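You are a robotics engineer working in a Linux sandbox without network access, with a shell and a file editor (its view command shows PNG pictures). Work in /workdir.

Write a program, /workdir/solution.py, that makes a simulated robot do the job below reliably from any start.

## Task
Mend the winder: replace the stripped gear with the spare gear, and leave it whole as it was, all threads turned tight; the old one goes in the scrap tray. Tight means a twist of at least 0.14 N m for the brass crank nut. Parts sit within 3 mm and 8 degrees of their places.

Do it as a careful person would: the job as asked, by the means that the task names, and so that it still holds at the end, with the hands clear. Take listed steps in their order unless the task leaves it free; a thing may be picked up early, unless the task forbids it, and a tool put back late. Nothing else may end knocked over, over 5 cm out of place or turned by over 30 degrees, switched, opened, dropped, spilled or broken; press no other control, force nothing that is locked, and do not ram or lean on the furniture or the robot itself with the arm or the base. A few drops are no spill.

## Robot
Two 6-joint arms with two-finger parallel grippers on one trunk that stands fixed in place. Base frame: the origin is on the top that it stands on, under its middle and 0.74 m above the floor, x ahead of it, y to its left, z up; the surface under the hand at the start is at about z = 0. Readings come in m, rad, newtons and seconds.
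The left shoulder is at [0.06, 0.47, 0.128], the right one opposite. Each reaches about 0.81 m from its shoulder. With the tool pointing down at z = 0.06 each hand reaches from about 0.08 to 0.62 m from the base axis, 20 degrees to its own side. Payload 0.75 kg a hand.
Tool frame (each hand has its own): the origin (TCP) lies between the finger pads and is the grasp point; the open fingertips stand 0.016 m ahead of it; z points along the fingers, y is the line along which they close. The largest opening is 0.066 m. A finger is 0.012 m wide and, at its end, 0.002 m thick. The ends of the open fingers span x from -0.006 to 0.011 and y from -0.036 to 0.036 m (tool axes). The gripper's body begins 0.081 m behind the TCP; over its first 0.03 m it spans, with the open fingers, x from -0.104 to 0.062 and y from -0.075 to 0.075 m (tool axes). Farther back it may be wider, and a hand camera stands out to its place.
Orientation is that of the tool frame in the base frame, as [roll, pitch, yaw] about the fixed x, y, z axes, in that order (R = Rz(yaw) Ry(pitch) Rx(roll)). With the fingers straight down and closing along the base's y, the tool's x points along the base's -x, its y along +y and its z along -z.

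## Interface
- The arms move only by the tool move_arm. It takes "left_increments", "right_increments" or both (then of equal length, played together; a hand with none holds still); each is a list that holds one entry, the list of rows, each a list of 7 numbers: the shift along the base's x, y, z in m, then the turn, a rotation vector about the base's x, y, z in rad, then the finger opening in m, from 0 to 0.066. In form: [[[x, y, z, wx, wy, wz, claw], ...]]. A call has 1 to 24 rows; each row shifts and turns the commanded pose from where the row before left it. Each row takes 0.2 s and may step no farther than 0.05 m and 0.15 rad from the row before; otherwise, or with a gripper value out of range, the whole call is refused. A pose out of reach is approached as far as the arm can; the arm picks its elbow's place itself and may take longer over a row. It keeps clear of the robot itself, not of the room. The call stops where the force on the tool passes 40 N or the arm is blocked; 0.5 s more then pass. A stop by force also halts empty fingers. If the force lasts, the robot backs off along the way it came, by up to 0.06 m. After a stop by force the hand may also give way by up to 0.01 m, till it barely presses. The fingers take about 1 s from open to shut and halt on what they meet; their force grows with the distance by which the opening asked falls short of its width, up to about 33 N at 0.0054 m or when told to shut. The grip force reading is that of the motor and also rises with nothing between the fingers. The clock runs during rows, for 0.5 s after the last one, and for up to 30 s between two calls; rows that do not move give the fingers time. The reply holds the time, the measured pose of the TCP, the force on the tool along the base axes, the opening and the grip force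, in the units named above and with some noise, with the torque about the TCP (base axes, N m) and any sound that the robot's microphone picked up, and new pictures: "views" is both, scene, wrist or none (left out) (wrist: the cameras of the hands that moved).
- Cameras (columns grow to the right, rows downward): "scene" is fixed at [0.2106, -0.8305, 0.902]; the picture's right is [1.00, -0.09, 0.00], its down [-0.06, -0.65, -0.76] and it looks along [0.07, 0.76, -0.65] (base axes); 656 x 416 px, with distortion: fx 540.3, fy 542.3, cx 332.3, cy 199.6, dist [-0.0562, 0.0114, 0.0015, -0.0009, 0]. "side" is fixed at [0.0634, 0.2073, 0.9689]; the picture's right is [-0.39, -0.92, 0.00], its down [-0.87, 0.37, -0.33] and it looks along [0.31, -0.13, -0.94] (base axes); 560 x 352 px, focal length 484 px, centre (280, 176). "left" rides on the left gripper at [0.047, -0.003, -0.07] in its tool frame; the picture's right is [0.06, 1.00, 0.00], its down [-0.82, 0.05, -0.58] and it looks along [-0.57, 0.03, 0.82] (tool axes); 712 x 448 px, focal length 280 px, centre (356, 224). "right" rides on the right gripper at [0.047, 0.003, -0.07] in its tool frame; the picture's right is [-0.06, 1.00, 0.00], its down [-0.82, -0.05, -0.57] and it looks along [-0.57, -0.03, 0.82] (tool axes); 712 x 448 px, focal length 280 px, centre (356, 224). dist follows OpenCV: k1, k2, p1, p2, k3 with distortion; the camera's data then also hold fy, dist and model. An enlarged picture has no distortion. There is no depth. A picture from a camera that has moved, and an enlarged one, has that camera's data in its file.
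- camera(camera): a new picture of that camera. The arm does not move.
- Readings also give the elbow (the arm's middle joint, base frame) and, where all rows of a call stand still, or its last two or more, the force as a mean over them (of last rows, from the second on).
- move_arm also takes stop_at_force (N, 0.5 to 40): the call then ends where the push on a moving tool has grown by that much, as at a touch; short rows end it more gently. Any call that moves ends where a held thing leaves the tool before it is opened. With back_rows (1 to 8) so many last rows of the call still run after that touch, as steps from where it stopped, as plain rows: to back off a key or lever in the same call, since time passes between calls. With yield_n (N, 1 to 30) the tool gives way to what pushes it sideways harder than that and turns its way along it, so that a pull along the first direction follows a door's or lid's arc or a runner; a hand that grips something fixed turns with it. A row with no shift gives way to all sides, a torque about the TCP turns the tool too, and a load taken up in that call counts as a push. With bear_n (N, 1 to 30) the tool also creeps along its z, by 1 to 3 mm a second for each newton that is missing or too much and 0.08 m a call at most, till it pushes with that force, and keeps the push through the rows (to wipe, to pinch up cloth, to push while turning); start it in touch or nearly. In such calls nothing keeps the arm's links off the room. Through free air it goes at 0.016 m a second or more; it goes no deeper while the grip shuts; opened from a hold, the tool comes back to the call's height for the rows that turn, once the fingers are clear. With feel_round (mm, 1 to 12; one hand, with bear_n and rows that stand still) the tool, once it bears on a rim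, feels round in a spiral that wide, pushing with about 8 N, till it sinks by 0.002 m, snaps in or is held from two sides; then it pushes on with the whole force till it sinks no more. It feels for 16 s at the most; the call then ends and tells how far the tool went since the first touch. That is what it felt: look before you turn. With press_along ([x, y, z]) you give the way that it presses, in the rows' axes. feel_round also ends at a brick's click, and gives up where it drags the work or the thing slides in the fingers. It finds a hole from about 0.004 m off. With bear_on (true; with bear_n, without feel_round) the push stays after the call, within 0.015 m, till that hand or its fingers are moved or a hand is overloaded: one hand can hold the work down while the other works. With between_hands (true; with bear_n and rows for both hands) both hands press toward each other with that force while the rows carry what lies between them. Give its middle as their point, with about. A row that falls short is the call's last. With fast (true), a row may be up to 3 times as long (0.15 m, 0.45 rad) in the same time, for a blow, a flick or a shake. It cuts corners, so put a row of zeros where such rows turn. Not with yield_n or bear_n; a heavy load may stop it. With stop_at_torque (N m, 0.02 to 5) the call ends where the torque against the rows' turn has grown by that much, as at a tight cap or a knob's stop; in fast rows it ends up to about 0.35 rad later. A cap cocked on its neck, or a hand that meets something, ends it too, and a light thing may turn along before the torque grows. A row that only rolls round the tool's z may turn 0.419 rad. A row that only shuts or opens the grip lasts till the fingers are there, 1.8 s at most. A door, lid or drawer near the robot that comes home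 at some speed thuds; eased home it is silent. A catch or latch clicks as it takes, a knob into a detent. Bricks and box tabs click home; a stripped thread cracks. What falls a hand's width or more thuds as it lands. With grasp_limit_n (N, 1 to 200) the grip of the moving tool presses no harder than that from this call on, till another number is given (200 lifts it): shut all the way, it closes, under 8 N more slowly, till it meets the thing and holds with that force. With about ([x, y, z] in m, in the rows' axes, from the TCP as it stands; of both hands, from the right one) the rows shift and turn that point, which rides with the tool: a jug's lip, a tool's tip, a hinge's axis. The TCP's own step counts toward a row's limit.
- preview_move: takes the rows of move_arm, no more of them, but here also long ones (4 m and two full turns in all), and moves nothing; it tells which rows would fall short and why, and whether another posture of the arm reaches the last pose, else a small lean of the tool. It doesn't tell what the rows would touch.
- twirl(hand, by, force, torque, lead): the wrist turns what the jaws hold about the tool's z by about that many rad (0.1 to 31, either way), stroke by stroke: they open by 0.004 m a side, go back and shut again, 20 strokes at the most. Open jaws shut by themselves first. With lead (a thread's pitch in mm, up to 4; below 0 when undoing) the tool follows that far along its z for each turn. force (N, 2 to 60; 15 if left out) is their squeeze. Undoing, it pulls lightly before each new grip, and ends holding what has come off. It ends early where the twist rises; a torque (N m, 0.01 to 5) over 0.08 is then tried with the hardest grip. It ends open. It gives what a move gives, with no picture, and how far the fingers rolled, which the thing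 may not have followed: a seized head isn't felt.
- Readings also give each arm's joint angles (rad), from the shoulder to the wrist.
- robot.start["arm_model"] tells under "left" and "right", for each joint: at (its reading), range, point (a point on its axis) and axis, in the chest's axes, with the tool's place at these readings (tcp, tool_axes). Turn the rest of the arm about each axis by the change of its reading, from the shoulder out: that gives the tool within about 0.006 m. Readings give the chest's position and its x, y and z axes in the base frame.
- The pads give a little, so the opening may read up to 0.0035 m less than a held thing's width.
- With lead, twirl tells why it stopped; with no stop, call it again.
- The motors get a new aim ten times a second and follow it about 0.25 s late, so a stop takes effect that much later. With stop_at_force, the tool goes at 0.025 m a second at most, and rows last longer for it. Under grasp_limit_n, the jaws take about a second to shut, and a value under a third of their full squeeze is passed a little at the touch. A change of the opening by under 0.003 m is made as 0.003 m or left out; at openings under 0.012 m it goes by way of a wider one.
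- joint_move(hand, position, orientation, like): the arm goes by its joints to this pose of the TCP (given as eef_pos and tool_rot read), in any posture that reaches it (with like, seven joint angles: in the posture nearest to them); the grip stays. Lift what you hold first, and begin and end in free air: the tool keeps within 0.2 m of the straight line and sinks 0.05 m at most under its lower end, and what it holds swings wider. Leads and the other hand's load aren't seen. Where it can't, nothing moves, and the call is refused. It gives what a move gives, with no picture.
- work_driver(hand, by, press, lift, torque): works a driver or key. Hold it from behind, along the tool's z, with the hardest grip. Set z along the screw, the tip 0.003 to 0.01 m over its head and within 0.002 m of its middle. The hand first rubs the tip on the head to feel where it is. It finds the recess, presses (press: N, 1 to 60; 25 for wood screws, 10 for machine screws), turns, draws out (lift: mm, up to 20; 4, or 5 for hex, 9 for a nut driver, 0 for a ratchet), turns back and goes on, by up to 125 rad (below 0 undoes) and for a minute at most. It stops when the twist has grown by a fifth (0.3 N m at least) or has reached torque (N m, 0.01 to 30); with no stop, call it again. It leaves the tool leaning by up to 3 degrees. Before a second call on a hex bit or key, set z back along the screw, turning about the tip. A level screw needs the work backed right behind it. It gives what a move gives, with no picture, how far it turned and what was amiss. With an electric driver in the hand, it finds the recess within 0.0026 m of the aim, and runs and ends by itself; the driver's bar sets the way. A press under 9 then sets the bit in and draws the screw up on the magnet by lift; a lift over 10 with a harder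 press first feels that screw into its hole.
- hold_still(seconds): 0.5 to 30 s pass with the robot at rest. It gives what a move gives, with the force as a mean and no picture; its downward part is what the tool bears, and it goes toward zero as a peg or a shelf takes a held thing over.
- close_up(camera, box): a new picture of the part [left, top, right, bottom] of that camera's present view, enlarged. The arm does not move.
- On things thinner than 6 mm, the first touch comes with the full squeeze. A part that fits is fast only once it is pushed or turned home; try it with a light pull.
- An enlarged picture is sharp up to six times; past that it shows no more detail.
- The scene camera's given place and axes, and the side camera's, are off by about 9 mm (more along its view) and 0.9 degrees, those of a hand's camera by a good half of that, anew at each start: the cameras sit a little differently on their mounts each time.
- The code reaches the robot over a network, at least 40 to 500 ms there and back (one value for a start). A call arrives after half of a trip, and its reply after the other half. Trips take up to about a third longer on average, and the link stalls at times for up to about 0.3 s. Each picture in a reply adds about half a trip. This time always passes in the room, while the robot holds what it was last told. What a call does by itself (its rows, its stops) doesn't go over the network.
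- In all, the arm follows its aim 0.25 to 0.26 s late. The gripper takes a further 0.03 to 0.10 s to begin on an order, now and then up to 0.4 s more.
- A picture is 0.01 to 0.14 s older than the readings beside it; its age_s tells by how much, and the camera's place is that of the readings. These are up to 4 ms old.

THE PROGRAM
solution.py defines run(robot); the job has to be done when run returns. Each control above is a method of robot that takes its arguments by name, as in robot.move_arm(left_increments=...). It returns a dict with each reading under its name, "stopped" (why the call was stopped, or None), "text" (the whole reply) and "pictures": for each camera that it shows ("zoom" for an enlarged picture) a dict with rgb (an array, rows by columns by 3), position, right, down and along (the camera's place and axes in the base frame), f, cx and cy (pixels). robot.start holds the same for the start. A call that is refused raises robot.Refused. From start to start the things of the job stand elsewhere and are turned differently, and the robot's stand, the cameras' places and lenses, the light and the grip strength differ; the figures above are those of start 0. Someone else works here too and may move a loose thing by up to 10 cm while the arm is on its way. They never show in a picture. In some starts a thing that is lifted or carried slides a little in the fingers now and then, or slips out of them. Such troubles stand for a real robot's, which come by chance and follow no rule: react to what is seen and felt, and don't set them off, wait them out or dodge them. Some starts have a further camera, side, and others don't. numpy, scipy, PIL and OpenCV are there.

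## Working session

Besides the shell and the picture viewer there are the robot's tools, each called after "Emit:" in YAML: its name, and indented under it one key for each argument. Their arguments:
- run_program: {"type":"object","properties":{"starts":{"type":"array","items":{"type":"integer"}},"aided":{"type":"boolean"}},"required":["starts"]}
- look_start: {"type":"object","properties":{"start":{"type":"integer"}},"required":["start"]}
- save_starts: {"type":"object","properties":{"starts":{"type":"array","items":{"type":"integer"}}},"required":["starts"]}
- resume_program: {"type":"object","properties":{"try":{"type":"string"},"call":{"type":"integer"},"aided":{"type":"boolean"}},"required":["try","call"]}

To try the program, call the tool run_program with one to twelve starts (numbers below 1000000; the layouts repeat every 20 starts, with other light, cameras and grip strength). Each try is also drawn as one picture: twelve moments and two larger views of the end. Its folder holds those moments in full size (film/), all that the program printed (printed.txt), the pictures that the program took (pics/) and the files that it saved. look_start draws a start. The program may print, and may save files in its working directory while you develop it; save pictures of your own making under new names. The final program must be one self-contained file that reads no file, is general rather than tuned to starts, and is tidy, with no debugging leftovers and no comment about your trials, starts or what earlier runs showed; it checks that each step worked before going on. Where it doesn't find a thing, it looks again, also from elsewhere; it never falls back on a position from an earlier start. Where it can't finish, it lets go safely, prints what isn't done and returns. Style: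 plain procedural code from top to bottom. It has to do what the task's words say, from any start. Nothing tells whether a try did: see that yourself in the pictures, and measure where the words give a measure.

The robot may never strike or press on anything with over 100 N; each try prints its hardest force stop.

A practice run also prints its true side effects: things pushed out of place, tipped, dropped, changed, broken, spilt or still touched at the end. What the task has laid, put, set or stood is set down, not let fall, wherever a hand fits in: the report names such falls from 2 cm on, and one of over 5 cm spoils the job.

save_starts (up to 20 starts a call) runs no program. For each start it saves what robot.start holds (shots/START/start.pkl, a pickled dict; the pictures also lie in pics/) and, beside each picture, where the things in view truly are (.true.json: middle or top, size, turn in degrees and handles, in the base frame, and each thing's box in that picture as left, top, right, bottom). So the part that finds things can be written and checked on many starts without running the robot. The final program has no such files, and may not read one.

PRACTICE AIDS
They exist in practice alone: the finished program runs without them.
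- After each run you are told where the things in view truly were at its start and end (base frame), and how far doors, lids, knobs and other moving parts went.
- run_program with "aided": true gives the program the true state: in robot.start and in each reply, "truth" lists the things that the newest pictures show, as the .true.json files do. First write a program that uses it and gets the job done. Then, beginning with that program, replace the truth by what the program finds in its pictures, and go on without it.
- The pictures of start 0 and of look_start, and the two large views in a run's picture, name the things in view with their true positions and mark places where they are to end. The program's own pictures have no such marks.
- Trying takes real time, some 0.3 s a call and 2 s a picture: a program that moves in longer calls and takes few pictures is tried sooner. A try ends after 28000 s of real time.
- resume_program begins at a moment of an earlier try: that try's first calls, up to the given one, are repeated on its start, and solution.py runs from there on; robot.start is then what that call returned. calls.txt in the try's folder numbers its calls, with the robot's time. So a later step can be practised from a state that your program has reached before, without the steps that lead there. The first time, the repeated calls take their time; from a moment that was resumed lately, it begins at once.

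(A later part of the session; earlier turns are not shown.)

```bash
cd /workdir; cat dev/p3_model.py dev/p4_parts.py dev/p5_room.py
```

```text
from p2_arm import *
#---8<---

# ---------------------------------------------------------------- fitting shapes to pictures
# A thing is a list of solids (blocks and drums, in millimetres) with a pose. A solid's edges are sought by
# their change of 'colour', by 'any' change where it is shiny, or not at all; rough is the size of its teeth.

COLOURS = {'mat': (95, 150, 115), 'wood': (215, 195, 160), 'red': (195, 55, 50), 'white': (225, 220, 210),
           'black': (50, 47, 47), 'brass': (190, 145, 35), 'hole': (45, 35, 25), 'steel': (150, 148, 145),
           'felt': (150, 142, 145), 'blue': (160, 185, 215), 'amber': (220, 165, 85), 'shade': (110, 100, 90)}


def block(colour, x0, x1, y0, y1, z0, z1, edges='colour'):
    return Record(round=False, colour=colour, edges=edges, rough=0.0, size=np.array([x0, x1, y0, y1, z0, z1]) / 1000)


def drum(colour, x, y, r0, r1, z0, z1, edges='colour', rough=0.0):
    return Record(round=True, colour=colour, edges=edges, rough=rough / 1000, size=np.array([x, y, r0, r1, z0, z1]) / 1000)


def shift_group(group, T):
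    """Give the first thing this pose, and take the others along."""
    change = T @ np.linalg.inv(group[0].T)
    for item in group:
        item.T = change @ item.T


def distance_to(solid, eye, d):
    """How far along each ray the solid begins, in its own frame."""
    with np.errstate(divide='ignore', invalid='ignore'):
        if not solid.round:
            ends = (solid.size.reshape(3, 2).T[:, None] - eye) / d
            near, far = ends.min(0).max(1), ends.max(0).min(1)
            return np.where((near < far) & (near > 0), near, np.inf)
        x, y, r0, r1, z0, z1 = solid.size
        o, taper = eye[:2] - [x, y], (r1 - r0) / (z1 - z0)
        r, dr = r0 + taper * (eye[2] - z0), taper * d[:, 2]
        a, b = np.sum(d[:, :2] ** 2, 1) - dr ** 2, d[:, :2] @ o - r * dr
        wall = (-b - np.sqrt(b * b - a * (o @ o - r * r))) / a
        height = eye[2] + wall * d[:, 2]
        best = np.where((height > z0) & (height < z1) & (wall > 0), wall, np.inf)
        for z, radius in ((z0, r0), (z1, r1)):
            t = (z - eye[2]) / d[:, 2]
            on_lid = (np.linalg.norm(o + t[:, None] * d[:, :2], axis=1) < radius) & (t > 0)
            best = np.where(on_lid, np.minimum(best, t), best)
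        return best


def cast(view, things, pixels):
    """For each pixel, the number of the solid that shows there (the last number is the mat), and its depth."""
    d, depths = rays(view, pixels), []
    for item in things:
        camera = inv(item.T) @ view.T
        depths += [distance_to(solid, camera[:3, 3], d @ camera[:3, :3].T) for solid in item.solids]
    depths = np.array(depths + [np.full(len(d), 99.0)])
    return depths.argmin(0), depths.min(0)


def outline_of(solid, eye, spacing):
    """Points along a solid's edges, with the edges' directions."""
    points, tangents, lines = [], [], []
    if solid.round:
        x, y, r0, r1, z0, z1 = solid.size
        for r, z in ((r0, z0), (r1, z1))[int(z1 - z0 < 2e-4):]:
            count = max(12, int(2 * np.pi * r / spacing))
            a = np.arange(count) * 2 * np.pi / count
            points.append(np.column_stack([x + r * np.cos(a), y + r * np.sin(a), 0 * a + z]))
            tangents.append(np.column_stack([-np.sin(a), np.cos(a), 0 * a]))
        graze = (r0 + (r1 - r0) * (eye[2] - z0) / (z1 - z0)) / max(np.hypot(eye[0] - x, eye[1] - y), 1e-6)
        if abs(graze) < 0.98:
            for a in np.arctan2(eye[1] - y, eye[0] - x) + np.array([-1, 1]) * np.arccos(graze):
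                lines.append([[x + r * np.cos(a), y + r * np.sin(a), z] for r, z in ((r0, z0), (r1, z1))])
    else:
        corners = np.stack(np.meshgrid(*solid.size.reshape(3, 2), indexing='ij'), -1).reshape(8, 3)
        lines = [[corners[i], corners[i + k]] for k in (1, 2, 4) for i in range(8) if not i & k]
    for a, b in np.array(lines).reshape(-1, 2, 3):
        count = int(norm(b - a) / spacing)
        points.append(a + np.outer((np.arange(count) + 1) / (count + 1), b - a))
        tangents.append(np.tile(unit(b - a), (count, 1)))
    return np.vstack(points), np.vstack(tangents)


def expected_edges(view, group, others):
    """The group's edges that should show in the view, in its first thing's frame, with the change across each."""
    things = list(group) + list(others)
    solids = [solid for item in things for solid in item.solids]
    rows, number = [], 0
    for item in group:
        eye = apply(inv(item.T), view.T[:3, 3])
        for solid in item.solids:
            if solid.edges:
                points, tangents = outline_of(solid, eye, max(4 * norm(eye - UP * solid.size[5]) / view.f, 0.0006))
                rows.append(np.column_stack([apply(item.T, points), tangents @ item.T[:3, :3].T, [number] * len(points)]))
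            number += 1
    rows = np.vstack(rows)
    pixels, normals = edge_normals(view, rows[:, :3], rows[:, 3:6])
    depth = apply(inv(view.T), rows[:, :3])[:, 2]
    keep = inside(view, pixels, 2) & (depth > 0.02) & ~behind_fingers(view, pixels)
    rows, pixels, normals, depth = rows[keep], pixels[keep], normals[keep], depth[keep]
    owner = rows[:, 6].astype(int)
    palette = np.array([COLOURS[solid.colour] for solid in solids] + [COLOURS['mat']], float)
    shown, depths = cast(view, things, np.vstack([pixels + k * normals for k in (0.3, -0.3, 2, -2)]))
    shown, depths = shown.reshape(4, -1), depths.reshape(4, -1)
    keep = ((shown[0] == owner) != (shown[1] == owner)) & (depths[:2].min(0) > depth - 0.004)
    keep &= np.all(palette[shown[:2]] == palette[shown[2:]], axis=(0, 2))
    change = palette[shown[0]] - palette[shown[1]]
    change -= 0.55 * change.mean(1, keepdims=True)
    shiny = np.array([solid.edges == 'any' for solid in solids])[owner]
    keep &= (np.linalg.norm(change, axis=1) > 30) | shiny
    back = inv(group[0].T)
    return Record(points=apply(back, rows[keep, :3]), tangents=rows[keep, 3:6] @ back[:3, :3].T, owner=owner[keep],
                  change=unit(change[keep]), shiny=shiny[keep], rough=np.array([s.rough for s in solids])[owner[keep]])


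def match_edges(view, edges, T, reach):
    """Each edge point's place and normal, how far along that the picture's edge lies, and how sure that is."""
    points = apply(T, edges.points)
    pixels, normals = edge_normals(view, points, edges.tangents @ T[:3, :3].T)
    limit = reach + edges.rough * view.f / apply(inv(view.T), points)[:, 2]
    span = int(limit.max())
    slope = slopes(view, pixels, normals, span)
    response = np.where(edges.shiny[:, None], 0.6 * np.linalg.norm(slope, axis=2), np.einsum('nkc,nc->nk', slope, edges.change))
    away = np.abs(np.linspace(-span, span, response.shape[1])) / limit[:, None]
    offset, strength = peak(response * np.exp(-0.35 * away ** 2 * (reach > 3)) * (away < 1.01), span)
    return points, normals, offset, np.clip((strength - 2) / 6, 0, 1)


RESTING = np.array([0.02, 0.02, 1e-5, 1e-5, 1e-5, 0.5])


def fit_shape(views, group, others=(), slack=RESTING, within=0.006, prior=None):
    """Move the group till its edges lie on those in the views; gives the share of its edges that were found.

    slack is how far it may lie from the prior pose, in shifts and turns, or the covariance of these."""
    lead = group[0]
    prior = lead.T.copy() if prior is None else prior
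    firm = np.linalg.inv(slack) if np.ndim(slack) == 2 else np.diag(1 / np.asarray(slack) ** 2)
    for stage, part in enumerate((1, 1, 0.7, 0.5, 0.3, 0.2, 0.1, 0.05, 0.05)):
        if stage % 2 == 0:
            expected = [expected_edges(view, group, others) for view in views]
        info, pull, found = firm.copy(), firm @ gap(prior, lead.T), [np.zeros(8)]
        for view, edges in zip(views, expected):
            if len(edges.points):
                scale = view.f / norm(view.T[:3, 3] - apply(lead.T, edges.points.mean(0)))
                reach = int(np.clip(part * within * scale, 3, 30))
                points, normals, offset, sure = match_edges(view, edges, lead.T, reach)
                sharp = max(0.35 * reach, 1.5e-4 * scale) + 2 * edges.rough * scale
                weight = sure / (1 + (offset / sharp) ** 2) ** 2 / (4 * sharp ** 2)
                J = edge_rows(view, points, normals, lead.T[:3, 3])
                info, pull = info + J.T @ (J * weight[:, None]), pull + J.T @ (weight * offset)
                found.append(sure * (np.abs(offset) < max(1.3, 5e-4 * scale) + edges.rough * scale))
        shift_group(group, moved(lead.T, np.linalg.solve(info, pull)))
    return float(np.mean(np.concatenate(found)))


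def search(views, group, middle, radius, turns, count=4):
    """The likeliest poses, with their scores, within radius of middle, the group being turned by these turns."""
    lead = group[0]
    size = max(norm(footprint(solid, 0.01)[0, :2]) for solid in lead.solids)
    cell = float(np.clip(size / 14, 0.0015, 0.006))
    sky = Record(T=pose(np.diag([1.0, -1, -1]), lead.T[:3, 3] + 5 * UP), f=20 / (2.5 * cell), centre=np.array([500, 500]),
                 rgb=np.zeros((1000, 1000, 0)), grip=None)
    edges = expected_edges(sky, group, [])
    points = apply(lead.T, edges.points) - [*lead.T[:2, 3], 0]
    normals = np.cross(edges.tangents @ lead.T[:3, :3].T, UP) * 1.3 * cell
    usable = np.flatnonzero(edges.change.any(1) & (np.linalg.norm(normals, axis=1) > cell))
    n, pad = int(radius / cell), int(np.abs(points[:, :2]).max() * 1.5 / cell) + 4
    steps = np.arange(-n - pad, n + pad + 1) * cell
    ground = np.stack(np.meshgrid(middle[0] + steps, middle[1] + steps, [0.0], indexing='ij'), -1)[:, :, 0]
    total, seen = np.zeros((2, len(turns), 2 * n + 1, 2 * n + 1), np.float32)
    for view in views:
        layers = {}
        for i in usable:
            key = (round(points[i, 2], 3), *edges.change[i].round(1))
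            if key not in layers:
                pixels = project(view, ground + UP * key[0]).astype(np.float32)
                layer = cv2.remap(view.soft @ np.float32(key[1:]) / 30, pixels[..., 0], pixels[..., 1], cv2.INTER_LINEAR)
                layers[key] = np.where(inside(view, pixels) & ~behind_fingers(view, pixels), layer, np.float32('nan'))
            probes = np.einsum('kab,sb->ksa', turn(np.outer(turns, UP)), [points[i] + normals[i], points[i] - normals[i]])
            for k, pair in enumerate(np.rint(probes[..., :2] / cell).astype(int) + pad):
                a, b = (layers[key][u:u + 2 * n + 1, v:v + 2 * n + 1] for u, v in pair)
                step = a - b
                seen[k] += step == step
                total[k] += np.fmax(np.minimum(step, 1), -1) + (step != step)
    score, places = total / (seen + 0.7 * len(usable)), []
    for _ in range(count):
        k, u, v = np.unravel_index(np.argmax(score), score.shape)
        T = pose(turn(UP * turns[k]) @ lead.T[:3, :3], ground[u + pad, v + pad] + UP * lead.T[2, 3])
        places.append((float(score[k, u, v]), T))
        near = np.abs(wrap(np.asarray(turns) - turns[k])) < 0.6
        score[near, max(u - 5, 0):u + 6, max(v - 5, 0):v + 6] = -1
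    return places, 2 * cell


def footprint(solid, spacing):
    """Points round a solid's lower rim, in their order."""
    if solid.round:
        x, y, r0, r1, z0, _ = solid.size
        a = np.linspace(0, 2 * np.pi, max(8, int(7 * r0 / spacing)), endpoint=False)
        return np.column_stack([x + max(r0, r1) * np.cos(a), y + max(r0, r1) * np.sin(a), 0 * a + z0])
    x0, x1, y0, y1, z0, _ = solid.size
    corners = np.array([[x1, y1, z0], [x0, y1, z0], [x0, y0, z0], [x1, y0, z0]])
    return np.vstack([np.linspace(a, b, int(norm(b - a) / spacing) + 1, endpoint=False)
                      for a, b in zip(corners, np.roll(corners, -1, 0))])


def find_shape(views, group, others, middle, radius, turns, slack=RESTING):
    """Put the group where it fits the views best; gives the share of its edges that were found."""
    places, within = search(views, group, middle, radius, turns)
    fits = []
    for score, T in places:
        shift_group(group, T)
        share = fit_shape(views, group, others, slack, within + 0.002)
        fits.append((share * score, share, group[0].T))
    _, share, T = max(fits, key=lambda fit: fit[0])
    shift_group(group, T)
    return share
from p3_model import *
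#---8<---

# ---------------------------------------------------------------- the winder's parts and the trays
# Each part's frame lies in the middle of its underside; the winder's x runs from the cone toward the crank.
# seat: the part's place on the winder (x, z). grasp: the point taken, in its frame. headings: the hand's turns
# that suit it. symmetry: the turn after which it fits again. opening, width: of the fingers, open and on it.
# entries: heights over its seat where it meets a pin or a shank.

ROUND = np.arange(12) * np.pi / 6


def thing(name, solids, **facts):
    return Record(name=name, solids=solids, T=np.eye(4), place=None, **facts)


def part(name, solids, seat, grasp, headings, symmetry, opening, width, entries):
    return thing(name, solids, seat=upright(seat[0] / 1000, 0, seat[1] / 1000), grasp=np.array(grasp) / 1000,
                 headings=headings, symmetry=symmetry, opening=opening / 1000, width=width / 1000,
                 entries=np.array(entries) / 1000)


def middle_gear(name, colour):
    solids = [drum(colour, 0, 0, 20.8, 20.8, 0, 10, rough=1.5), drum(colour, 0, 0, 8.6, 8.6, 10, 16, edges=None),
              drum('shade', 0, 0, 4.2, 4.2, 16, 16.05)]
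    return part(name, solids, (-7.5, 16), (0, 0, 11.3), ROUND, np.pi / 6, 29, 16.8, [16])


def shafted_gear(name, x, radius, top):
    solids = [drum('black', 0, 0, radius, radius, 0, 10, rough=1.5), drum('black', 0, 0, 10, 10, 10, 35.5),
              block('black', -6.7, 6.7, -6.7, 6.7, 35.5, top)]
    return thing(name, solids, seat=upright(x / 1000, 0, 0.016))


def make_things():
    base = [block('wood', -102.1, 102.1, -55.1, 55.1, 4, 13.4), block('wood', -99, 99, -52, 52, 13.4, 16, edges=None),
            drum('steel', 50, 0, 4, 4, 16, 78, edges='any'), drum('steel', 50, 0, 4, 3, 78, 80, edges='any'),
            drum('steel', -7.5, 0, 3.8, 2, 16, 31.8, edges=None), drum('steel', -92, 45, 2, 2, 16, 90, edges=None),
            drum('steel', -95, 42, 9, 9, 90, 107, edges=None)]
    cover = [block('red', -65.8, 94.2, -43, 43, 0, 20.3), block('red', -5.3, 6.7, -21.5, 21.5, 20.3, 34),
             drum('black', 50, 0, 10.7, 10.7, 20.3, 20.35), drum('black', -43.6, 0, 10.7, 10.7, 20.3, 20.35)]
    cone = [drum('white', 0, 0, 38, 38, 0.3, 2.5), drum('white', 0, 0, 19.5, 19.5, 2.5, 11),
            drum('white', 0, 0, 19.5, 13.8, 11, 89.2), drum('shade', 0, 0, 9.9, 9.9, 89.2, 89.25)]
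    crank = [drum('red', 0, 0, 13.8, 13.8, 0.2, 15.8), block('red', 10, 41, -7.9, 7.9, 0.2, 9.2),
             drum('black', 35, 0, 8.8, 8.8, 14.5, 36.2), drum('black', 35, 0, 5, 5, 9.2, 14.5, edges=None),
             block('black', -7.25, 7.25, -7.25, 7.25, 15.8, 15.85, edges='any')]
    nut = [drum('brass', 0, 0, 14.7, 14.7, 3.9, 14.5, edges=None), drum('brass', 0, 0, 14.7, 14.7, 14.5, 14.6, 'any', 0.4),
           drum('hole', 0, 0, 4.2, 4.2, 14.6, 14.65, edges='any')]
    return Record(
        base=thing('winder', base), large=shafted_gear('large gear', 50, 35.5, 52), pinion=shafted_gear('pinion', -43.6, 15, 50),
        old=middle_gear('stripped gear', 'amber'), spare=middle_gear('spare gear', 'white'),
        cover=part('cover', cover, (0, 16.1), (0.7, 0, 23), [np.pi / 2, -np.pi / 2], 2 * np.pi, 28, 11.1, [35, 18]),
        cone=part('cone', cone, (-43.6, 52.2), (0, 0, 63), ROUND, np.pi / 2, 50, 29.7, [14]),
        crank=part('crank', crank, (50, 52.3), (0, 0, 6.7), [0.0, np.pi], 2 * np.pi, 40, 25.8, [16]),
        nut=part('nut', nut, (50, 76.6), (0, 0, 5), ROUND, np.pi / 6, 38, 28.3, [3.4]),
        scrap=thing('scrap tray', [block('black', -65, 65, -50, 50, 22, 26), block('black', -62, 62, -47, 47, 0, 22)]),
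        tray=thing('blue tray', [block('blue', -130, 130, -150, 150, 9.6, 12.2)]))
from p4_parts import *
#---8<---

# ---------------------------------------------------------------- room on the bench
# The bench is a map of cells. What is not bare mat, the blue tray's floor or a known thing counts as an
# obstacle: a low one where it is small, and one that rises steeply where it is large.

CELL = 0.005
BENCH = np.stack(np.meshgrid(np.arange(-0.1, 0.75, CELL), np.arange(-0.8, 0.8, CELL), [0.0], indexing='ij'), -1)[:, :, 0]
TRAY_FLOOR = 0.005
LEVEL = 0.01


def cells_of(points):
    cells = np.rint((points[..., :2] - BENCH[0, 0, :2]) / CELL).astype(int)
    return np.clip(cells, 0, np.array(BENCH.shape[:2]) - 1)


def shadow(points):
    """The cells under the hull of these points."""
    hull = cv2.convexHull(np.ascontiguousarray(cells_of(points)[:, ::-1], np.int32))
    return cv2.fillConvexPoly(np.zeros(BENCH.shape[:2], np.uint8), hull, 1) > 0


def rims(solid, spacing=0.012):
    low = footprint(solid, spacing)
    return np.vstack([low, low + UP * (solid.size[5] - solid.size[4])])


def distance_from(mask):
    return cv2.distanceTransform((~mask).astype(np.uint8), cv2.DIST_L2, 5) * CELL


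def heights_of(things):
    heights = np.zeros(BENCH.shape[:2])
    for item in things:
        for solid in item.solids:
            points = apply(item.T, rims(solid))
            heights = np.maximum(heights, shadow(points) * points[:, 2].max())
    return heights


def map_bench(shop, views):
    clear = np.zeros(BENCH.shape[:2], bool)
    for view in views:
        pixels = project(view, BENCH)
        clear |= inside(view, pixels) & ~behind_fingers(view, pixels) & is_mat(sample(view.soft, pixels))
    clear = distance_from(distance_from(~clear) > CELL) < 1.5 * CELL
    clear |= distance_from(heights_of(standing(shop)) > 0) < 2.5 * CELL
    clear = distance_from(distance_from(clear) > CELL) > CELL
    tray = heights_of([shop.tray]) > 0 if shop.tray.place else np.zeros_like(clear)
    large = distance_from(distance_from(clear | tray) > 0.075) < 0.075
    shop.obstacles = np.where(clear, 0, np.minimum(0.028 + 2 * distance_from(~large), 0.27))
    shop.obstacles[tray] = np.where(distance_from(~tray) > 0.02, 0, 0.013)[tray]
    shop.ground = tray * TRAY_FLOOR


def ground_under(shop, points):
    return shop.ground[tuple(np.moveaxis(cells_of(points), -1, 0))]


def standing(shop, but=()):
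    """The winder and those parts that are known to stand somewhere."""
    return [item for item in shop.items if item.place in ('winder', 'bench') and all(item is not b for b in but)]


def room_around(shop, but=(), also=()):
    """For each level and cell, how far off the nearest obstacle is."""
    heights, room = np.maximum(shop.obstacles, heights_of(standing(shop, but) + list(also))), []
    for z in np.arange(0, 0.4, LEVEL):
        beside = np.minimum(distance_from(heights > z + 0.002), 1.0)
        room.append(np.minimum(beside, room[-1] + LEVEL) if room else beside)
    return np.array(room, np.float32)


def clearance(room, poses, points):
    """How far each point lies from an obstacle, in each pose."""
    world = apply_each(poses, points)
    cells = cells_of(world)
    return room[np.clip(world[..., 2] / LEVEL + 0.25, 0, len(room) - 1).astype(int), cells[..., 0], cells[..., 1]]


def hand_points(opening):
    """Points on the fingers, the camera and the underside of the gripper's body, in the grip frame."""
    points = [[x, side * y, -h] for h in (0, 0.02, 0.04, 0.06, 0.08) for x in (-0.002 - 0.36 * h, 0.008 + 0.2 * h)
              for y in {opening / 2, opening / 2 + 0.45 * h} for side in (-1, 1)]
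    points += [[x, y, -0.078] for x in (0.035, 0.06) for y in (-0.02, 0, 0.02)]
    points += [[x, y, -0.097] for x in np.linspace(-0.104, 0.062, 8) for y in np.linspace(-0.075, 0.075, 7)]
    return np.array(points)


def part_points(item):
    return np.vstack([rims(solid) for solid in item.solids] + [np.zeros((1, 3))])


def awkwardness(arm, room, poses, opening, sweep=0.0):
    """How badly each grip pose suits the arm, for nearness to obstacles and to the ends of its reach."""
    crowding = np.exp(-clearance(room, poses, hand_points(opening)) / 0.012)
    radius = np.linalg.norm(poses[:, :2, 3] - arm.points[1][:2], axis=1)
    turned = np.abs(twist(arm, poses)) + sweep
    return (3 * crowding.max(1) + 0.3 * crowding.sum(1) + 0.05 * turned + 20 * np.maximum(turned - 2.7, 0)
            + 50 * np.maximum(span(arm, poses) - 0.565, 0) + 30 * np.maximum(0.22 - radius, 0))


def easiest(arm, room, poses, opening, sweep=0.0):
    return int(np.argmin(awkwardness(arm, room, np.array(poses), opening, sweep)))


def reaches(arm, point):
    return span(arm, fingers_down(point, 0.0)) < LONGEST - 0.008


def free_spot(shop, arm, item, hold, taker=None):
    """A pose in which to set the part down: on the blue tray or out of the way, or within the taker's reach."""
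    room = room_around(shop, [item], [spot for name, spot in shop.reserved.items() if name != item.name and not taker])
    points = BENCH[::3, ::3].reshape(-1, 3)
    points = points + UP * ground_under(shop, points)[:, None]
    points = points[(np.linalg.norm(points - arm.points[1], axis=1) < 0.6) & (room[0][tuple(cells_of(points).T)] > 0.02)]
    poses = np.tile([upright(yaw=yaw) for yaw in ROUND], (len(points), 1, 1))
    poses[:, :3, 3] = np.repeat(points, len(ROUND), axis=0)
    grips = poses @ inv(hold)
    margin = clearance(room, poses, part_points(item) * [1, 1, 0]).min(1)
    if not np.any(margin > 0.012):
        raise Failed(f'there is no room to set the {item.name} down')
    cost = awkwardness(arm, room, grips, item.opening) + 50 * (margin <= 0.012) + 2 * np.exp(-margin / 0.015)
    if taker:
        cost += 60 * np.maximum(span(taker, grips) - 0.555, 0) + 2 * span(taker, grips) + span(arm, grips)
    else:
        cost += 8 * np.maximum(span(arm, grips) - 0.46, 0) - (poses[:, 2, 3] > 0)
        cost += 2 * np.linalg.norm(poses[:, :2, 3] - shop.base.T[:2, 3], axis=1)
    return poses[np.argmin(cost)]


def reserve(shop, arm, item, taker=None):
    spot = thing(item.name, item.solids)
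    spot.T = free_spot(shop, arm, item, inv(fingers_down(item.grasp, item.headings[0])), taker)
    shop.reserved[item.name] = spot


def other_arm(shop, arm):
    return shop.arms[shop.arms[0] is arm]


def travel(shop, arm, goal, **options):
    """Up, across and down to the goal, no higher than it takes to clear what is on the bench."""
    here, room, points = grip_pose(arm), room_around(shop), hand_points(arm.claw if arm.held is None else arm.opening)
    if arm.held is not None:
        points = np.vstack([points, apply(arm.hold, part_points(arm.held))])
    line = line_of_poses(arm, here, goal, 0.01)
    for height in np.arange(max(here[2, 3], goal[2, 3]), 0.4, 0.01):
        line[:, 2, 3] = height
        if clearance(room, line, points).min() > 0.017:
            break
    if height > here[2, 3] + 0.004:
        move(arm, raised(here, height - here[2, 3]), 0.02, dwell=0, relax=False, learn=False)
    if height > goal[2, 3] + 0.004:
        move(arm, line[-1], 0.035)
    return move(arm, goal, 0.035 if height <= goal[2, 3] + 0.004 else 0.02, **options)
```

```bash
cd /workdir; cat dev/p6_handle.py dev/p7_job.py
```

```text
from p5_room import *
#---8<---

# ---------------------------------------------------------------- finding things

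HOVER = 0.045
SEEN = 0.5
ON_BENCH = np.array([0.02, 0.02, 0.002, 1e-5, 1e-5, 0.5])
ON_PIN = np.array([0.001, 0.001, 0.004, 0.005, 0.005, 0.1])
ASKEW = np.array([0.003, 0.003, 0.005, 0.1, 0.1, 0.05])
FIXED = np.full(6, 1e-6)
SLIDING = np.array([0.004, 0.0005, 0.004, 0.02, 0.12, 0.03])


def on_winder(shop):
    return [item for item in shop.items if item.place == 'winder']


def in_the_way(shop, arm, but):
    """The things that may hide these from the hand's camera."""
    return standing(shop, but) + [item for item in [arm.held] if item is not None and all(item is not b for b in but)]


def look_closely(arm, item):
    view = look(arm)
    points = apply(item.T, part_points(item))
    middle = (points.min(0) + points.max(0)) / 2
    size = np.linalg.norm(points - middle, axis=1).max() + 0.008
    return [view] if size > 0.075 else [view, enlarge(arm, view, middle, size)]


def side_of(arm):
    return np.sign(arm.points[1][1])


def withdraw(shop, arm):
    """Take the hand up and out to its own side."""
    rest = fingers_down([0.25, 0.45 * side_of(arm), 0.25], 0.0)
    if norm(gap(rest, grip_pose(arm))[:3]) > 0.03:
        travel(shop, arm, rest)


def survey(shop):
    """Views of the whole bench from above, each hand taking its own side."""
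    views = []
    for arm in shop.arms:
        withdraw(shop, other_arm(shop, arm))
        side = side_of(arm)
        for x, y, heading in ((0.3, 0.42, 0.0), (0.42, 0.2, 0.0), (0.3, 0.1, -0.8), (0.18, 0.14, -0.8)):
            travel(shop, arm, fingers_down([x, y * side, 0.25], heading * side))
            views.append(look(arm))
    return views


def turns_of(item):
    period = getattr(item, 'symmetry', 2 * np.pi)
    return np.arange(0, period, np.pi / 18) if period > 2 else [0.0]


def look_for(shop, arm, group):
    """Find a thing that is not where it was: near that place first, then all over the bench."""
    lead, was = group[0], group[0].T.copy()
    outward = unit((was[:3, 3] - arm.points[1]) * [1, 1, 0])
    views = []
    for shift in (-0.07, 0.05):
        point = was[:3, 3] * [1, 1, 0] + shift * outward + 0.22 * UP
        travel(shop, arm, fingers_down(point, np.arctan2(outward[1], outward[0])))
        views.append(look(arm))
    for middle, radius in ((was[:2, 3], 0.15), ((0.3, 0.0), 0.5)):
        shift_group(group, upright(*was[:3, 3], yaw_of(was)))
        share = find_shape(views, group, in_the_way(shop, arm, group), middle, radius, turns_of(lead), ON_BENCH)
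        note('look_for', lead.name, radius, round(share, 2), mm(was), mm(lead.T))  #DEV
        if share > 0.4:
            return
        views += survey(shop) if radius < 0.5 else []
    shift_group(group, was)
    raise Failed(f'the {lead.name} cannot be found')


def sight(shop, arm, group, views, slack, within=0.006):
    """Measure where the group stands; where it is not seen there, look for it and begin the step anew."""
    lead, was = group[0], group[0].T.copy()
    share = fit_shape(views, group, in_the_way(shop, arm, group), slack, within)
    note('sight', lead.name, round(share, 2), views[0].exact, mm(lead.T), 'd', mm(gap(lead.T, was)))  #DEV
    if share < SEEN:
        shift_group(group, was)
        if lead.place == 'winder' and lead is not shop.base:
            lead.place = 'bench'
        look_for(shop, arm, group)
        raise Mishap(f'the {lead.name} was not where it had been')


def sight_part(shop, arm, item):
    views = look_closely(arm, item)
    if item.place == 'winder':
        sight(shop, arm, on_winder(shop), views[:1], RESTING)
    sight(shop, arm, [item], views, ON_PIN if item.place == 'winder' else ON_BENCH)


# ---------------------------------------------------------------- taking and putting

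def grip_for(item, heading):
    """The grip pose on the part as it stands, with the part between the middles of the fingers' ends."""
    return item.T @ fingers_down(item.grasp + apply(upright(yaw=heading), [0.0015, 0, 0]), heading)


def best_heading(shop, arm, item):
    poses = [grip_for(item, heading) for heading in item.headings]
    return item.headings[easiest(arm, room_around(shop, [item]), poses, item.opening)]


def approach(shop, arm, item, heading):
    """Bring the open fingers round the part, measuring from above where it is."""
    withdraw(shop, other_arm(shop, arm))
    arm.claw = item.opening
    for _ in range(3):
        travel(shop, arm, raised(grip_for(item, heading), HOVER))
        sight_part(shop, arm, item)
        if norm(gap(grip_for(item, heading), grip_pose(arm))[:2]) < 0.012:
            break
    move(arm, raised(grip_for(item, heading), HOVER - 0.012), 0.01, dwell=0, relax=False, learn=False)
    move(arm, raised(grip_for(item, heading), 0.001), 0.008)
    ok = settle(arm, grip_for(item, heading))
    note('approach', item.name, round(np.degrees(heading)), ok, mm(gap(grip_pose(arm), grip_for(item, heading))))  #DEV


def cover_is_lifted(shop, arm):
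    """Whether the cover has come up with a part that should have slid off its shank."""
    cover, was = shop.cover, shop.cover.T
    share = fit_shape([look(arm)], [cover], in_the_way(shop, arm, [cover]), ASKEW, 0.008)
    change, cover.T = gap(cover.T, was), was
    note('cover lifted?', round(share, 2), mm(change))  #DEV
    return share < 0.4 or change[2] > 0.002 or norm(change[3:5]) > 0.03


def pick_up(shop, arm, item):
    """Take the part that lies between the open fingers, and lift it straight off what it sits on."""
    set_fingers(arm, 0.0, grasp_limit_n=200)
    note('width', item.name, round(arm.opening * 1e3, 1))  #DEV
    if abs(arm.opening - item.width) > 0.003:
        raise Mishap(f'the fingers have missed the {item.name}')
    views = look_closely(arm, item)
    sight(shop, arm, [item], views, np.array([0.003, 0.003, 0.001, 0.005, 0.005, 0.1]), 0.004)
    mounted, start, stood = item.place == 'winder', grip_pose(arm), item.T
    arm.held, arm.hold, item.place = item, inv(views[0].T @ arm.grip) @ item.T, 'hand'
    note('hold', item.name, mm(arm.hold))  #DEV
    move(arm, raised(start, 0.02 + mounted * item.entries[0]), 0.005)
    note('lifted', item.name, mm(gap(grip_pose(arm), start)), round(arm.opening * 1e3, 1))  #DEV
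    if mounted and shop.cover.place == 'winder' and cover_is_lifted(shop, arm):
        move(arm, start, 0.004, learn=False)
        dip(arm)
        let_go(arm, 'winder', stood)
        raise Mishap(f'the {item.name} has stuck')


def check_hold(shop, arm):
    """Look at the part in the hand, and follow it if it has slid."""
    item = arm.held
    item.T = grip_pose(arm) @ arm.hold
    views = look_closely(arm, item)
    grip, was = views[0].T @ arm.grip, item.T.copy()
    spread = np.kron(np.eye(2), grip[:3, :3]) * SLIDING
    spread[:3, 3:] = np.cross(spread[3:, 3:].T, was[:3, 3] - grip[:3, 3]).T
    unmoved = fit_shape(views, [item], standing(shop), FIXED)
    share = fit_shape(views, [item], standing(shop), spread @ spread.T)
    note('check_hold', item.name, round(unmoved, 2), round(share, 2), views[0].exact, mm(gap(inv(grip) @ item.T, arm.hold)))  #DEV
    if share > max(SEEN, unmoved + 0.1):
        arm.hold = inv(grip) @ item.T
    item.T = grip @ arm.hold
    return views


def height_over(arm, goal):
    return (grip_pose(arm) @ arm.hold)[2, 3] - goal[2, 3]


def press_down(arm, angle=0.022):
    for _ in range(5):
        if not dip(arm, angle):
            return


def let_go(arm, place, spot):
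    item, arm.held = arm.held, None
    item.T, item.place = spot, place
    set_fingers(arm, item.opening)
    move(arm, raised(grip_pose(arm), HOVER), 0.008)


def set_down(shop, arm, spot):
    """Lower the held part to the spot till it stands, and let go."""
    item = arm.held
    travel(shop, arm, raised(spot, 0.02) @ inv(arm.hold))
    check_hold(shop, arm)
    move(arm, over(arm, spot @ inv(arm.hold), 0.004), 0.005)
    note('set_down', item.name, mm(spot), round(height_over(arm, spot) * 1e3, 1))  #DEV
    press_down(arm)
    note(' stands', round(height_over(arm, spot) * 1e3, 1))  #DEV
    stands = grip_pose(arm) @ arm.hold
    let_go(arm, 'bench', upright(*stands[:2, 3], spot[2, 3], yaw_of(stands)))


def park(shop, arm, item):
    set_down(shop, arm, free_spot(shop, arm, item, arm.hold))
    shop.reserved.pop(item.name, None)


def pass_on(shop, arm, item):
    set_down(shop, arm, free_spot(shop, arm, item, arm.hold, other_arm(shop, arm)))


def easiest_turn(shop, arm, spot):
    """Of the turns in which the held part fits the spot, the one that suits the arm best."""
    spots = [spot @ upright(yaw=yaw) for yaw in np.arange(0, 6.2, arm.held.symmetry)]
    return spots[easiest(arm, room_around(shop), [T @ inv(arm.hold) for T in spots], arm.held.opening)]


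def put_in_scrap(shop, arm, item):
    spot = easiest_turn(shop, arm, raised(shop.scrap.T, 0.004))
    travel(shop, arm, raised(spot, 0.1) @ inv(arm.hold))
    sight(shop, arm, [shop.scrap], [look(arm)], RESTING, 0.012)
    set_down(shop, arm, pose(spot[:3, :3], shop.scrap.T[:3, 3] + 0.004 * UP))
    sight_part(shop, arm, item)
    if norm(gap(item.T, shop.scrap.T)[:2]) > 0.025:
        raise Mishap('the stripped gear is not in the scrap tray')


def seat_of(shop, item):
    """The part's pose on the winder; the cone and the crank take the turn of their square shanks."""
    carrier = {'cone': shop.pinion, 'crank': shop.large}.get(item.name, shop.base)
    return upright(*(shop.base.T @ item.seat)[:3, 3], yaw_of(carrier.T))


def lower_onto(arm, seat):
    """Lower the held part over each pin or shank in turn and press it down; tells whether nothing was in its way."""
    for height in arm.held.entries:
        start = over(arm, raised(seat, height) @ inv(arm.hold), 0.003)
        move(arm, raised(start, 0.001), 0.006)
        ok = settle(arm, start, 0.0005, 0.001, 0.008)
        note(' entry', ok, mm(inv(seat) @ grip_pose(arm) @ arm.hold))  #DEV
        going = True
        while height_over(arm, seat) > max(height - 0.004, 0.0018):
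            if not going:
                note(' blocked', mm(inv(seat) @ grip_pose(arm) @ arm.hold))  #DEV
                return False
            going = dip(arm)
        note(' in', mm(inv(seat) @ grip_pose(arm) @ arm.hold))  #DEV
    if height_over(arm, seat) > 0.004:
        move(arm, over(arm, seat @ inv(arm.hold), 0.002), 0.003, learn=False)
        note(' down', mm(inv(seat) @ grip_pose(arm) @ arm.hold))  #DEV
    press_down(arm, 0.028)
    note(' pressed', mm(inv(seat) @ grip_pose(arm) @ arm.hold))  #DEV
    return True


def fit_on(shop, arm, item):
    """Put the held part on its seat, trying a little to each side where it does not go on."""
    withdraw(shop, other_arm(shop, arm))
    turned = inv(seat_of(shop, item)) @ easiest_turn(shop, arm, seat_of(shop, item))
    clear = item.entries[0] + 0.02
    travel(shop, arm, raised(seat_of(shop, item) @ turned, clear) @ inv(arm.hold))
    square = item is shop.cone or item is shop.crank
    for x, y, yaw in ((0, 0, 0), (0, 0, 0), (1, 0, 1), (-1, 0, -1), (0, 1, 2), (0, -1, -2), (0, 0, 3), (0, 0, -3), (0, 0, 4)):
        views = check_hold(shop, arm)
        sight(shop, arm, on_winder(shop), views[:1], RESTING)
        seat = seat_of(shop, item) @ turned
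        seat = seat @ (upright(yaw=0.18 * yaw) if square else upright(0.001 * x, 0.001 * y))
        if lower_onto(arm, seat):
            check_hold(shop, arm)
            note('seated?', item.name, mm(inv(seat) @ item.T))  #DEV
            if item.T[2, 3] - seat[2, 3] < 0.003:
                break
        move(arm, raised(seat, clear - 0.008) @ inv(arm.hold), 0.004)
    else:
        raise Failed(f'the {item.name} does not go on')
    let_go(arm, 'winder', seat)
    sight_part(shop, arm, item)
    miss = gap(item.T, seat_of(shop, item))
    note('after', item.name, mm(miss))  #DEV
    if norm(miss[:3]) > 0.0025:
        raise Mishap(f'the {item.name} is not on its seat')


def recover(shop):
    """After a mishap: open a hand that holds nothing, and take it up out of the way."""
    for arm in shop.arms:
        item = arm.held
        if item is not None and arm.opening < item.width - 0.005:
            here = grip_pose(arm) @ arm.hold
            item.T = upright(*here[:2, 3], ground_under(shop, here[:3, 3]), yaw_of(here))
            item.place, arm.held = 'bench', None
        if grip_pose(arm)[2, 3] < 0.16:
            if arm.held is None:
                set_fingers(arm, max(arm.claw, arm.opening + 0.012))
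            move(arm, raised(grip_pose(arm), HOVER), 0.008)


def persist(shop, step, *args):
    """Do a step, and after a mishap do it anew."""
    for _ in range(6):
        try:
            return step(shop, *args)
        except Mishap as mishap:
            print(f'{mishap}; trying again')
            note('MISHAP', mishap)  #DEV
            recover(shop)
    raise Failed('it has gone wrong too often')


def carry(shop, arm, item, put):
    """Fetch the part and put it away with this hand; the other hand passes it over where it lies out of reach."""
    if arm.held is None:
        helper, point = other_arm(shop, arm), apply(item.T, item.grasp)
        if item.place != 'winder' and not reaches(arm, point) and reaches(helper, point):
            persist(shop, carry, helper, item, pass_on)
        approach(shop, arm, item, best_heading(shop, arm, item))
        pick_up(shop, arm, item)
    put(shop, arm, item)
from p6_handle import *
#---8<---

# ---------------------------------------------------------------- the nut
# The crank's knob leaves the fingers a quarter of a turn, so the nut is turned in strokes.

SWEEP = 0.81
THREAD = 0.008
STROKE = 0.00125 * SWEEP / np.pi


def nut_heading(shop, arm, way):
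    """The hand's heading, in the nut's frame, at which a stroke begins; way is 1 to undo and -1 to tighten."""
    nut = shop.nut
    nut.T = upright(*nut.T[:3, 3], yaw_of(shop.crank.T))
    poses = [grip_for(nut, heading) for heading in (0.0, np.pi)]
    return np.pi * easiest(arm, room_around(shop, [nut]), poses, nut.opening, SWEEP) - way * SWEEP


def nut_height(shop):
    """How far the nut stands over the crank."""
    return shop.nut.T[2, 3] - shop.nut.seat[2, 3] + THREAD


def stroke(arm, way, opening):
    """Shut, turn, open and turn back; gives the twist read at the end of the turn."""
    start = arm.command
    end = start @ upright(yaw=-2 * way * SWEEP)
    reply = send(arm, [start, end], [0.0] * 2, grasp_limit_n=200)
    note('  stroke', -way * reply[arm.name + '_moment'][2], round(arm.opening * 1e3, 1), reply[arm.name + '_grasp_force'], round(arm.q[5], 3))  #DEV
    send(arm, [end, start], [opening] * 2)
    return -way * reply[arm.name + '_moment'][2]


def undo_nut(shop, arm):
    nut = shop.nut
    heading = nut_heading(shop, arm, 1)
    approach(shop, arm, nut, heading)
    for _ in range(12):
        needed = max(2, int((THREAD - nut_height(shop)) / STROKE) + 3)
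        for _ in range(min(needed, 5)):
            stroke(arm, 1, nut.opening)
        sight_part(shop, arm, nut)
        note('nut height', round(nut_height(shop) * 1e3, 2))  #DEV
        settle(arm, grip_for(nut, heading))
        if needed <= 5 and nut_height(shop) > THREAD - 0.0015:
            return
    raise Failed('the nut does not come undone')


def tighten_nut(shop, arm):
    nut = shop.nut
    heading = nut_heading(shop, arm, -1)
    approach(shop, arm, nut, heading)
    for _ in range(12):
        for _ in range(5):
            tight = stroke(arm, -1, nut.opening) > 0.22
            if tight:
                break
        sight_part(shop, arm, nut)
        note('nut height', round(nut_height(shop) * 1e3, 2))  #DEV
        if tight and nut_height(shop) < 0.0015:
            move(arm, raised(grip_pose(arm), HOVER), 0.008)
            return
        settle(arm, grip_for(nut, heading))
    raise Failed('the nut does not come tight')


# ---------------------------------------------------------------- the job

def take_stock(shop):
    """Find the winder, the spare gear and the trays, and map the room on the bench."""
    views = calibrate_hands(shop.arms)
    for arm in sorted(shop.arms, key=lambda arm: -side_of(arm) * grip_pose(arm)[1, 3]):
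        withdraw(shop, arm)
    views += survey(shop)
    winder = [shop.base, shop.large, shop.pinion, shop.old, shop.cover, shop.cone, shop.crank, shop.nut]
    for item in winder[1:]:
        item.T = item.seat.copy()
    shop.nut.T, shop.spare.T = raised(shop.nut.seat, -THREAD), upright(z=0.005)
    for group, place in ((winder, 'winder'), ([shop.scrap], 'bench'), ([shop.spare], 'bench'), ([shop.tray], 'bench')):
        share = find_shape(views, group, standing(shop), (0.3, 0.0), 0.5, turns_of(group[0]))
        note('found', group[0].name, round(share, 2), mm(group[0].T))  #DEV
        if share > 0.4:
            for item in group:
                item.place = place
        elif group[0] is not shop.tray:
            raise Failed(f'the {group[0].name} cannot be found')
    map_bench(shop, views)


def nearest_arm(shop, point):
    return min(shop.arms, key=lambda arm: span(arm, fingers_down(point, 0.0)))


def plan_room(shop, arm):
    if not all(reaches(arm, item.T[:3, 3]) for item in (shop.spare, shop.scrap)):
        reserve(shop, arm, shop.spare, other_arm(shop, arm))
    reserve(shop, arm, shop.cover)
    reserve(shop, arm, shop.cone)


def measure_shank(shop, arm, gear):
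    """Look from beside the gear's square shank how it is turned."""
    top = apply(gear.T, [0, 0, 0.05])
    heading = bearing(arm, gear.T)
    travel(shop, arm, fingers_down(top + apply(upright(yaw=heading), [0.01, 0, 0.035]), heading))
    view = look(arm)
    views, was, fits = [view, enlarge(arm, view, top, 0.025)], gear.T.copy(), []
    for yaw in (0, -0.5, 0.5):
        gear.T = was @ upright(yaw=yaw)
        fits.append((fit_shape(views, [gear], standing(shop, [gear]), np.array([4e-4] * 2 + [1e-5] * 3 + [0.3]), 0.003), gear.T))
    note('shank', gear.name, [(round(s, 2), mm(gap(T, was))) for s, T in fits])  #DEV
    yaw = yaw_of(max(fits, key=lambda fit: fit[0])[1]) - yaw_of(was)
    gear.T = was @ upright(yaw=wrap(yaw, np.pi / 2))


def remove_nut(shop, arm):
    if shop.nut.place == 'winder':
        undo_nut(shop, arm)
        pick_up(shop, arm, shop.nut)
    carry(shop, arm, shop.nut, park)


def mount(shop, arm, item):
    if arm.held is None and (item is shop.cone or item is shop.crank):
        measure_shank(shop, arm, shop.pinion if item is shop.cone else shop.large)
    carry(shop, arm, item, fit_on)


def make_shop(robot):
    shop, mat = make_things(), Record(phase=None)
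    shop.arms = [make_arm(robot, name, mat) for name in ('left', 'right')]
    shop.items = [shop.base, shop.large, shop.pinion, shop.old, shop.spare, shop.cover, shop.cone, shop.crank, shop.nut]
    shop.reserved, shop.obstacles, shop.ground = {}, np.zeros(BENCH.shape[:2]), np.zeros(BENCH.shape[:2])
    return shop


def steps_of(shop):
    arm, scrapper = nearest_arm(shop, shop.base.T[:3, 3]), nearest_arm(shop, shop.scrap.T[:3, 3])
    plan_room(shop, arm) if not shop.reserved and shop.nut.place == 'winder' and shop.spare.place == 'bench' else None
    steps = [('take the nut off', remove_nut, arm)]
    steps += [(f'take the {item.name} off', carry, arm, item, park) for item in (shop.crank, shop.cone, shop.cover)]
    if reaches(arm, shop.scrap.T[:3, 3]):
        scrapper = arm
    else:
        steps += [('take the stripped gear out', carry, arm, shop.old, pass_on)]
    steps += [('put the stripped gear in the scrap tray', carry, scrapper, shop.old, put_in_scrap)]
    steps += [(f'fit the {item.name}', mount, arm, item) for item in (shop.spare, shop.cover, shop.cone, shop.crank, shop.nut)]
    return steps + [('tighten the nut', tighten_nut, arm)]


def run(robot):
    shop = make_shop(robot)
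    take_stock(shop)
    for name, *step in steps_of(shop):
        checkpoint(shop, name)  #DEV
        persist(shop, *step)
    for arm in shop.arms:
        withdraw(shop, arm)
```

```bash
cd /workdir; cat dev/util.py dev/ov.py dev/vw.py dev/rec.py dev/ed.py tmp/mont.py; ls runs runs/023_start0 | head -80
```

```text
import json,glob,pickle,sys,cv2,numpy as np
sys.path.insert(0,'/workdir/tmp')
from mont import mont
np.set_printoptions(precision=2,suppress=True,linewidth=200)
def loadpic(path):
    p=json.load(open(path[:-4]+'.json'))
    p={k:(np.array(v) if isinstance(v,list) else v) for k,v in p.items()}
    p['rgb']=cv2.imread(path)[...,::-1].copy()
    return p
def shot(i): return pickle.load(open(f'/workdir/shots/{i}/start.pkl','rb'))
def truth(i):
    T={}
    for f in glob.glob(f'/workdir/shots/{i}/pics/*.true.json'):
        for t in json.load(open(f))['things']: T[t['name']]=t
    return T
def overlay(view,things,im=None,others=()):
    from p3_model import expected_edges,project,apply,match_edges
    im=view.rgb[...,::-1].copy() if im is None else im
    for t in things:
        e=expected_edges(view,[t],[o for o in list(things)+list(others) if o is not t])
        if not len(e.points): continue
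        P,_,off,sure=match_edges(view,e,t.T,3); sc=view.f/np.linalg.norm(P.mean(0)-view.T[:3,3])
        for u,o,s,r in zip(project(view,apply(t.T,e.points)),off,sure,e.rough):
            cv2.circle(im,(int(u[0]*16),int(u[1]*16)),14,(255,255,0) if abs(o)<max(1.3,5e-4*sc)+r*sc and s>0.5 else (255,0,255),-1,cv2.LINE_AA,4)
    return im
def fit_sizes(obs,free,rounds=(0.003,0.002,0.001,0.0005,0.0004)):
    """obs: list of (view, things). free: list of (name,[(solid,index,sign)...]) sizes or (name,thing,axis) poses"""
    from p3_model import expected_edges,project,apply,match_edges,edge_normals,outline_of,inv,moved,norm
    def bump(f,d):
        if len(f)==2:
            for s,i,sg in f[1]: s.size[i]+=sg*d
        else:
            for t in (f[1] if isinstance(f[1],list) else [f[1]]):
                e=np.zeros(6); e[f[2]]=d; t.T=t.T@moved(np.eye(4),e)
    def locate(solid,pts):
        s=solid.size
        if solid.round:
            h=(pts[:,2]-s[4])/(s[5]-s[4]); a=np.arctan2(pts[:,1]-s[1],pts[:,0]-s[0])
            def f():
                s=solid.size; r=s[2]+h*(s[3]-s[2]); return np.column_stack([s[0]+r*np.cos(a),s[1]+r*np.sin(a),s[4]+h*(s[5]-s[4])])
        else:
            lo,hi=s[0::2].copy(),s[1::2].copy(); h=(pts-lo)/(hi-lo)
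            def f(): s=solid.size; return s[0::2]+h*(s[1::2]-s[0::2])
        return f
    for w in rounds:
        C=[]
        for v,ts in obs:
            for t in ts:
                e=expected_edges(v,[t],[o for o in ts if o is not t])
                if not len(e.points): continue
                sc=v.f/norm(v.T[:3,3]-apply(t.T,e.points.mean(0))); reach=int(np.clip(w*sc,3,30))
                P,N,off,sure=match_edges(v,e,t.T,reach); sh=max(0.35*reach,1.5e-4*sc)+2*e.rough*sc
                for i in np.unique(e.owner):
                    m=e.owner==i; C.append((v,t,locate(t.solids[i],e.points[m]),N[m],off[m],(sure/(1+(off/sh)**2)**2/sh**2)[m]))
        pred=lambda:np.concatenate([np.sum(project(v,apply(t.T,f()))*N,1) for v,t,f,N,_,_ in C])
        p0=pred(); J=[]
        for f in free: bump(f,1e-5); J.append((pred()-p0)/1e-5); bump(f,-1e-5)
        J=np.array(J).T; off=np.concatenate([c[4] for c in C]); W=np.concatenate([c[5] for c in C])
        H=J.T@(J*W[:,None])+np.diag([1/0.002**2 if len(f)==2 or f[2]<3 else 100 for f in free]); d=np.linalg.solve(H,J.T@(W*off))
        for f,x in zip(free,d): bump(f,x)
    sd=np.sqrt(np.diag(np.linalg.inv(H)))*1000
    print('  '.join(f"{f[0]}={f[1][0][0].size[f[1][0][1]]*1000:.2f}({s:.2f})" for f,s in zip(free,sd) if len(f)==2))
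def rectify(view,T,z,x0,x1,y0,y1,px=12,grid=5):
    """view laid on the plane z (mm) of frame T; x right, y up"""
    from p1_geom import project,apply
    xs=np.arange(x0,x1,1/px); ys=np.arange(y1,y0,-1/px); X,Y=np.meshgrid(xs,ys)
    u=project(view,apply(T,np.stack([X,Y,0*X+z],-1)/1000)).astype(np.float32)
    im=cv2.remap(view.rgb[...,::-1].copy(),u[...,0],u[...,1],cv2.INTER_LINEAR)
    im=(255*(im/255.)**0.7).astype(np.uint8)
    if grid:
      for x in range(int(np.ceil(x0/grid))*grid,int(x1)+1,grid):
        for y in range(int(np.ceil(y0/grid))*grid,int(y1)+1,grid):
            cv2.circle(im,(int((x-x0)*px),int((y1-y)*px)),1,(255,255,0),-1)
        if x%10==0: cv2.putText(im,str(x),(int((x-x0)*px)-8,12),0,0.4,(255,0,255))
    return im
def V(run,n):
    from dbg import loadview
    return loadview(glob.glob(f'/workdir/runs/{run}*/views/{n:03d}_*.pkl')[0])
"""ov.py RUN cols scale names(comma) nums... : overlay the believed poses as of the NEXT kept view (after the fit) ; 'fit' refits"""
from p7_job import *
from util import *; from dbg import *
run,cols,scale,names=sys.argv[1:5]; ims=[]; t=make_things()
for n in map(int,sys.argv[5:]):
    v=V(run,n)
    for k,(T,p) in v.things.items(): getattr(t,k).T=T.copy(); getattr(t,k).place=p
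    its=[getattr(t,k) for k in names.split(',') if k!='none']
    oth=[x for k,x in vars(t).items() if x.place and k not in('scrap','tray') and all(x is not i for i in its)]
    for it in its:
        was=it.T.copy(); s=fit_shape([v],[it],oth+[i for i in its if i is not it],np.array([.003,.003,.003,.02,.02,.1])); print(n,it.name,round(s,2),mm(gap(it.T,was)),mm(inv(v.T@v.grip)@it.T))
    ims.append(overlay(v,its,others=oth))
mont(ims,int(cols),'/workdir/tmp/m1.png',float(scale),sys.argv[5:])
from util import *; from dbg import *
run=sys.argv[1]; fs=sorted(glob.glob(f'/workdir/runs/{run}*/views/*.pkl'))
if len(sys.argv)>4: fs=[f for f in fs if int(f.split('/')[-1][:3]) in list(map(int,sys.argv[4:]))]
mont([loadview(f).rgb[...,::-1] for f in fs],int(sys.argv[2]),'/workdir/tmp/m1.png',float(sys.argv[3]),[f.split('/')[-1][:-4] for f in fs])
import pickle, numpy as np, os, dbg
class Rec:
    """wraps robot; logs every call and reply (without rgb) to log.pkl"""
    def __init__(s, robot, n=0):
        s._r=robot; s.start=robot.start; s.Refused=robot.Refused; s.n=n; s.t=robot.start.get('time_s',0)
        s._f=open('log.pkl','wb'); s._dump('start',{},robot.start); dbg.ROBOT[0]=s
    def _dump(s,name,kw,r):
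        d=dict(r); s.t=r.get('time_s',s.t)
        d['pictures']={c:{k:v for k,v in p.items() if k!='rgb'} for c,p in (r.get('pictures') or {}).items()}
        pickle.dump((s.n,name,kw,d),s._f); s._f.flush()
        odd={k:v for k,v in d.items() if not k.startswith(('left','right','chest')) and k not in('text','time_s','pictures','arm_model','stops so far','wall') and v}
        if odd and name!='start': dbg.note('ODD',odd)
    def __getattr__(s,name):
        f=getattr(s._r,name)
        def g(**kw):
            s.n+=1
            t=dbg.time.time(); r=f(**kw); r['wall']=dbg.time.time()-t; s._dump(name,kw,r); return r
        return g
def load(run):
    import glob
    out=[]
    with open(glob.glob(f'/workdir/runs/{run}*/log.pkl')[0],'rb') as f:
        while True:
            try: out.append(pickle.load(f))
            except EOFError: break
    return out
def sub(f,a,b):
    f='/workdir/dev/'+f; s=open(f).read(); assert s.count(a)>=1,(f,a); open(f,'w').write(s.replace(a,b))
import sys, cv2, numpy as np
def mont(files, cols, out, scale=1.0, labels=None):
    ims=[cv2.imread(f) if isinstance(f,str) else f for f in files]
    h=max(i.shape[0] for i in ims if i is not None); w=max(i.shape[1] for i in ims if i is not None)
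    rows=(len(ims)+cols-1)//cols
    M=np.zeros((rows*h,cols*w,3),np.uint8)
    for k,i in enumerate(ims):
        if i is None: continue
        i=i.copy()
        if labels: cv2.putText(i,str(labels[k]),(5,22),0,0.7,(255,0,255),2)
        M[k//cols*h:k//cols*h+i.shape[0],k%cols*w:k%cols*w+i.shape[1]]=i
    if scale!=1: M=cv2.resize(M,None,fx=scale,fy=scale,interpolation=cv2.INTER_AREA if scale<1 else cv2.INTER_CUBIC)
    cv2.imwrite(out,M)
if __name__=='__main__':
    mont(sys.argv[4:],int(sys.argv[1]),sys.argv[3],float(sys.argv[2]),[f.split('/')[-1] for f in sys.argv[4:]])
runs:
002_start7
003_start7
004_start7
005_start0
006_start0
007_start2
008_start14
009_start14
010_start14
011_start14
011_start7
012_start14
013_start14
014_start14
015_start14
016_start14
017_start14
018_start14
019_start14
020_start14
021_start14
022_start14
023_start0
023_start14
023_start2
023_start7

runs/023_start0:
calls.txt
film
film.png
log.pkl
out.txt
pics
printed.txt
s129.pkl
s156.pkl
s177.pkl
s196.pkl
s21.pkl
s216.pkl
s243.pkl
s306.pkl
s335.pkl
s370.pkl
s405.pkl
s437.pkl
solution.py
stat.pkl
views
```

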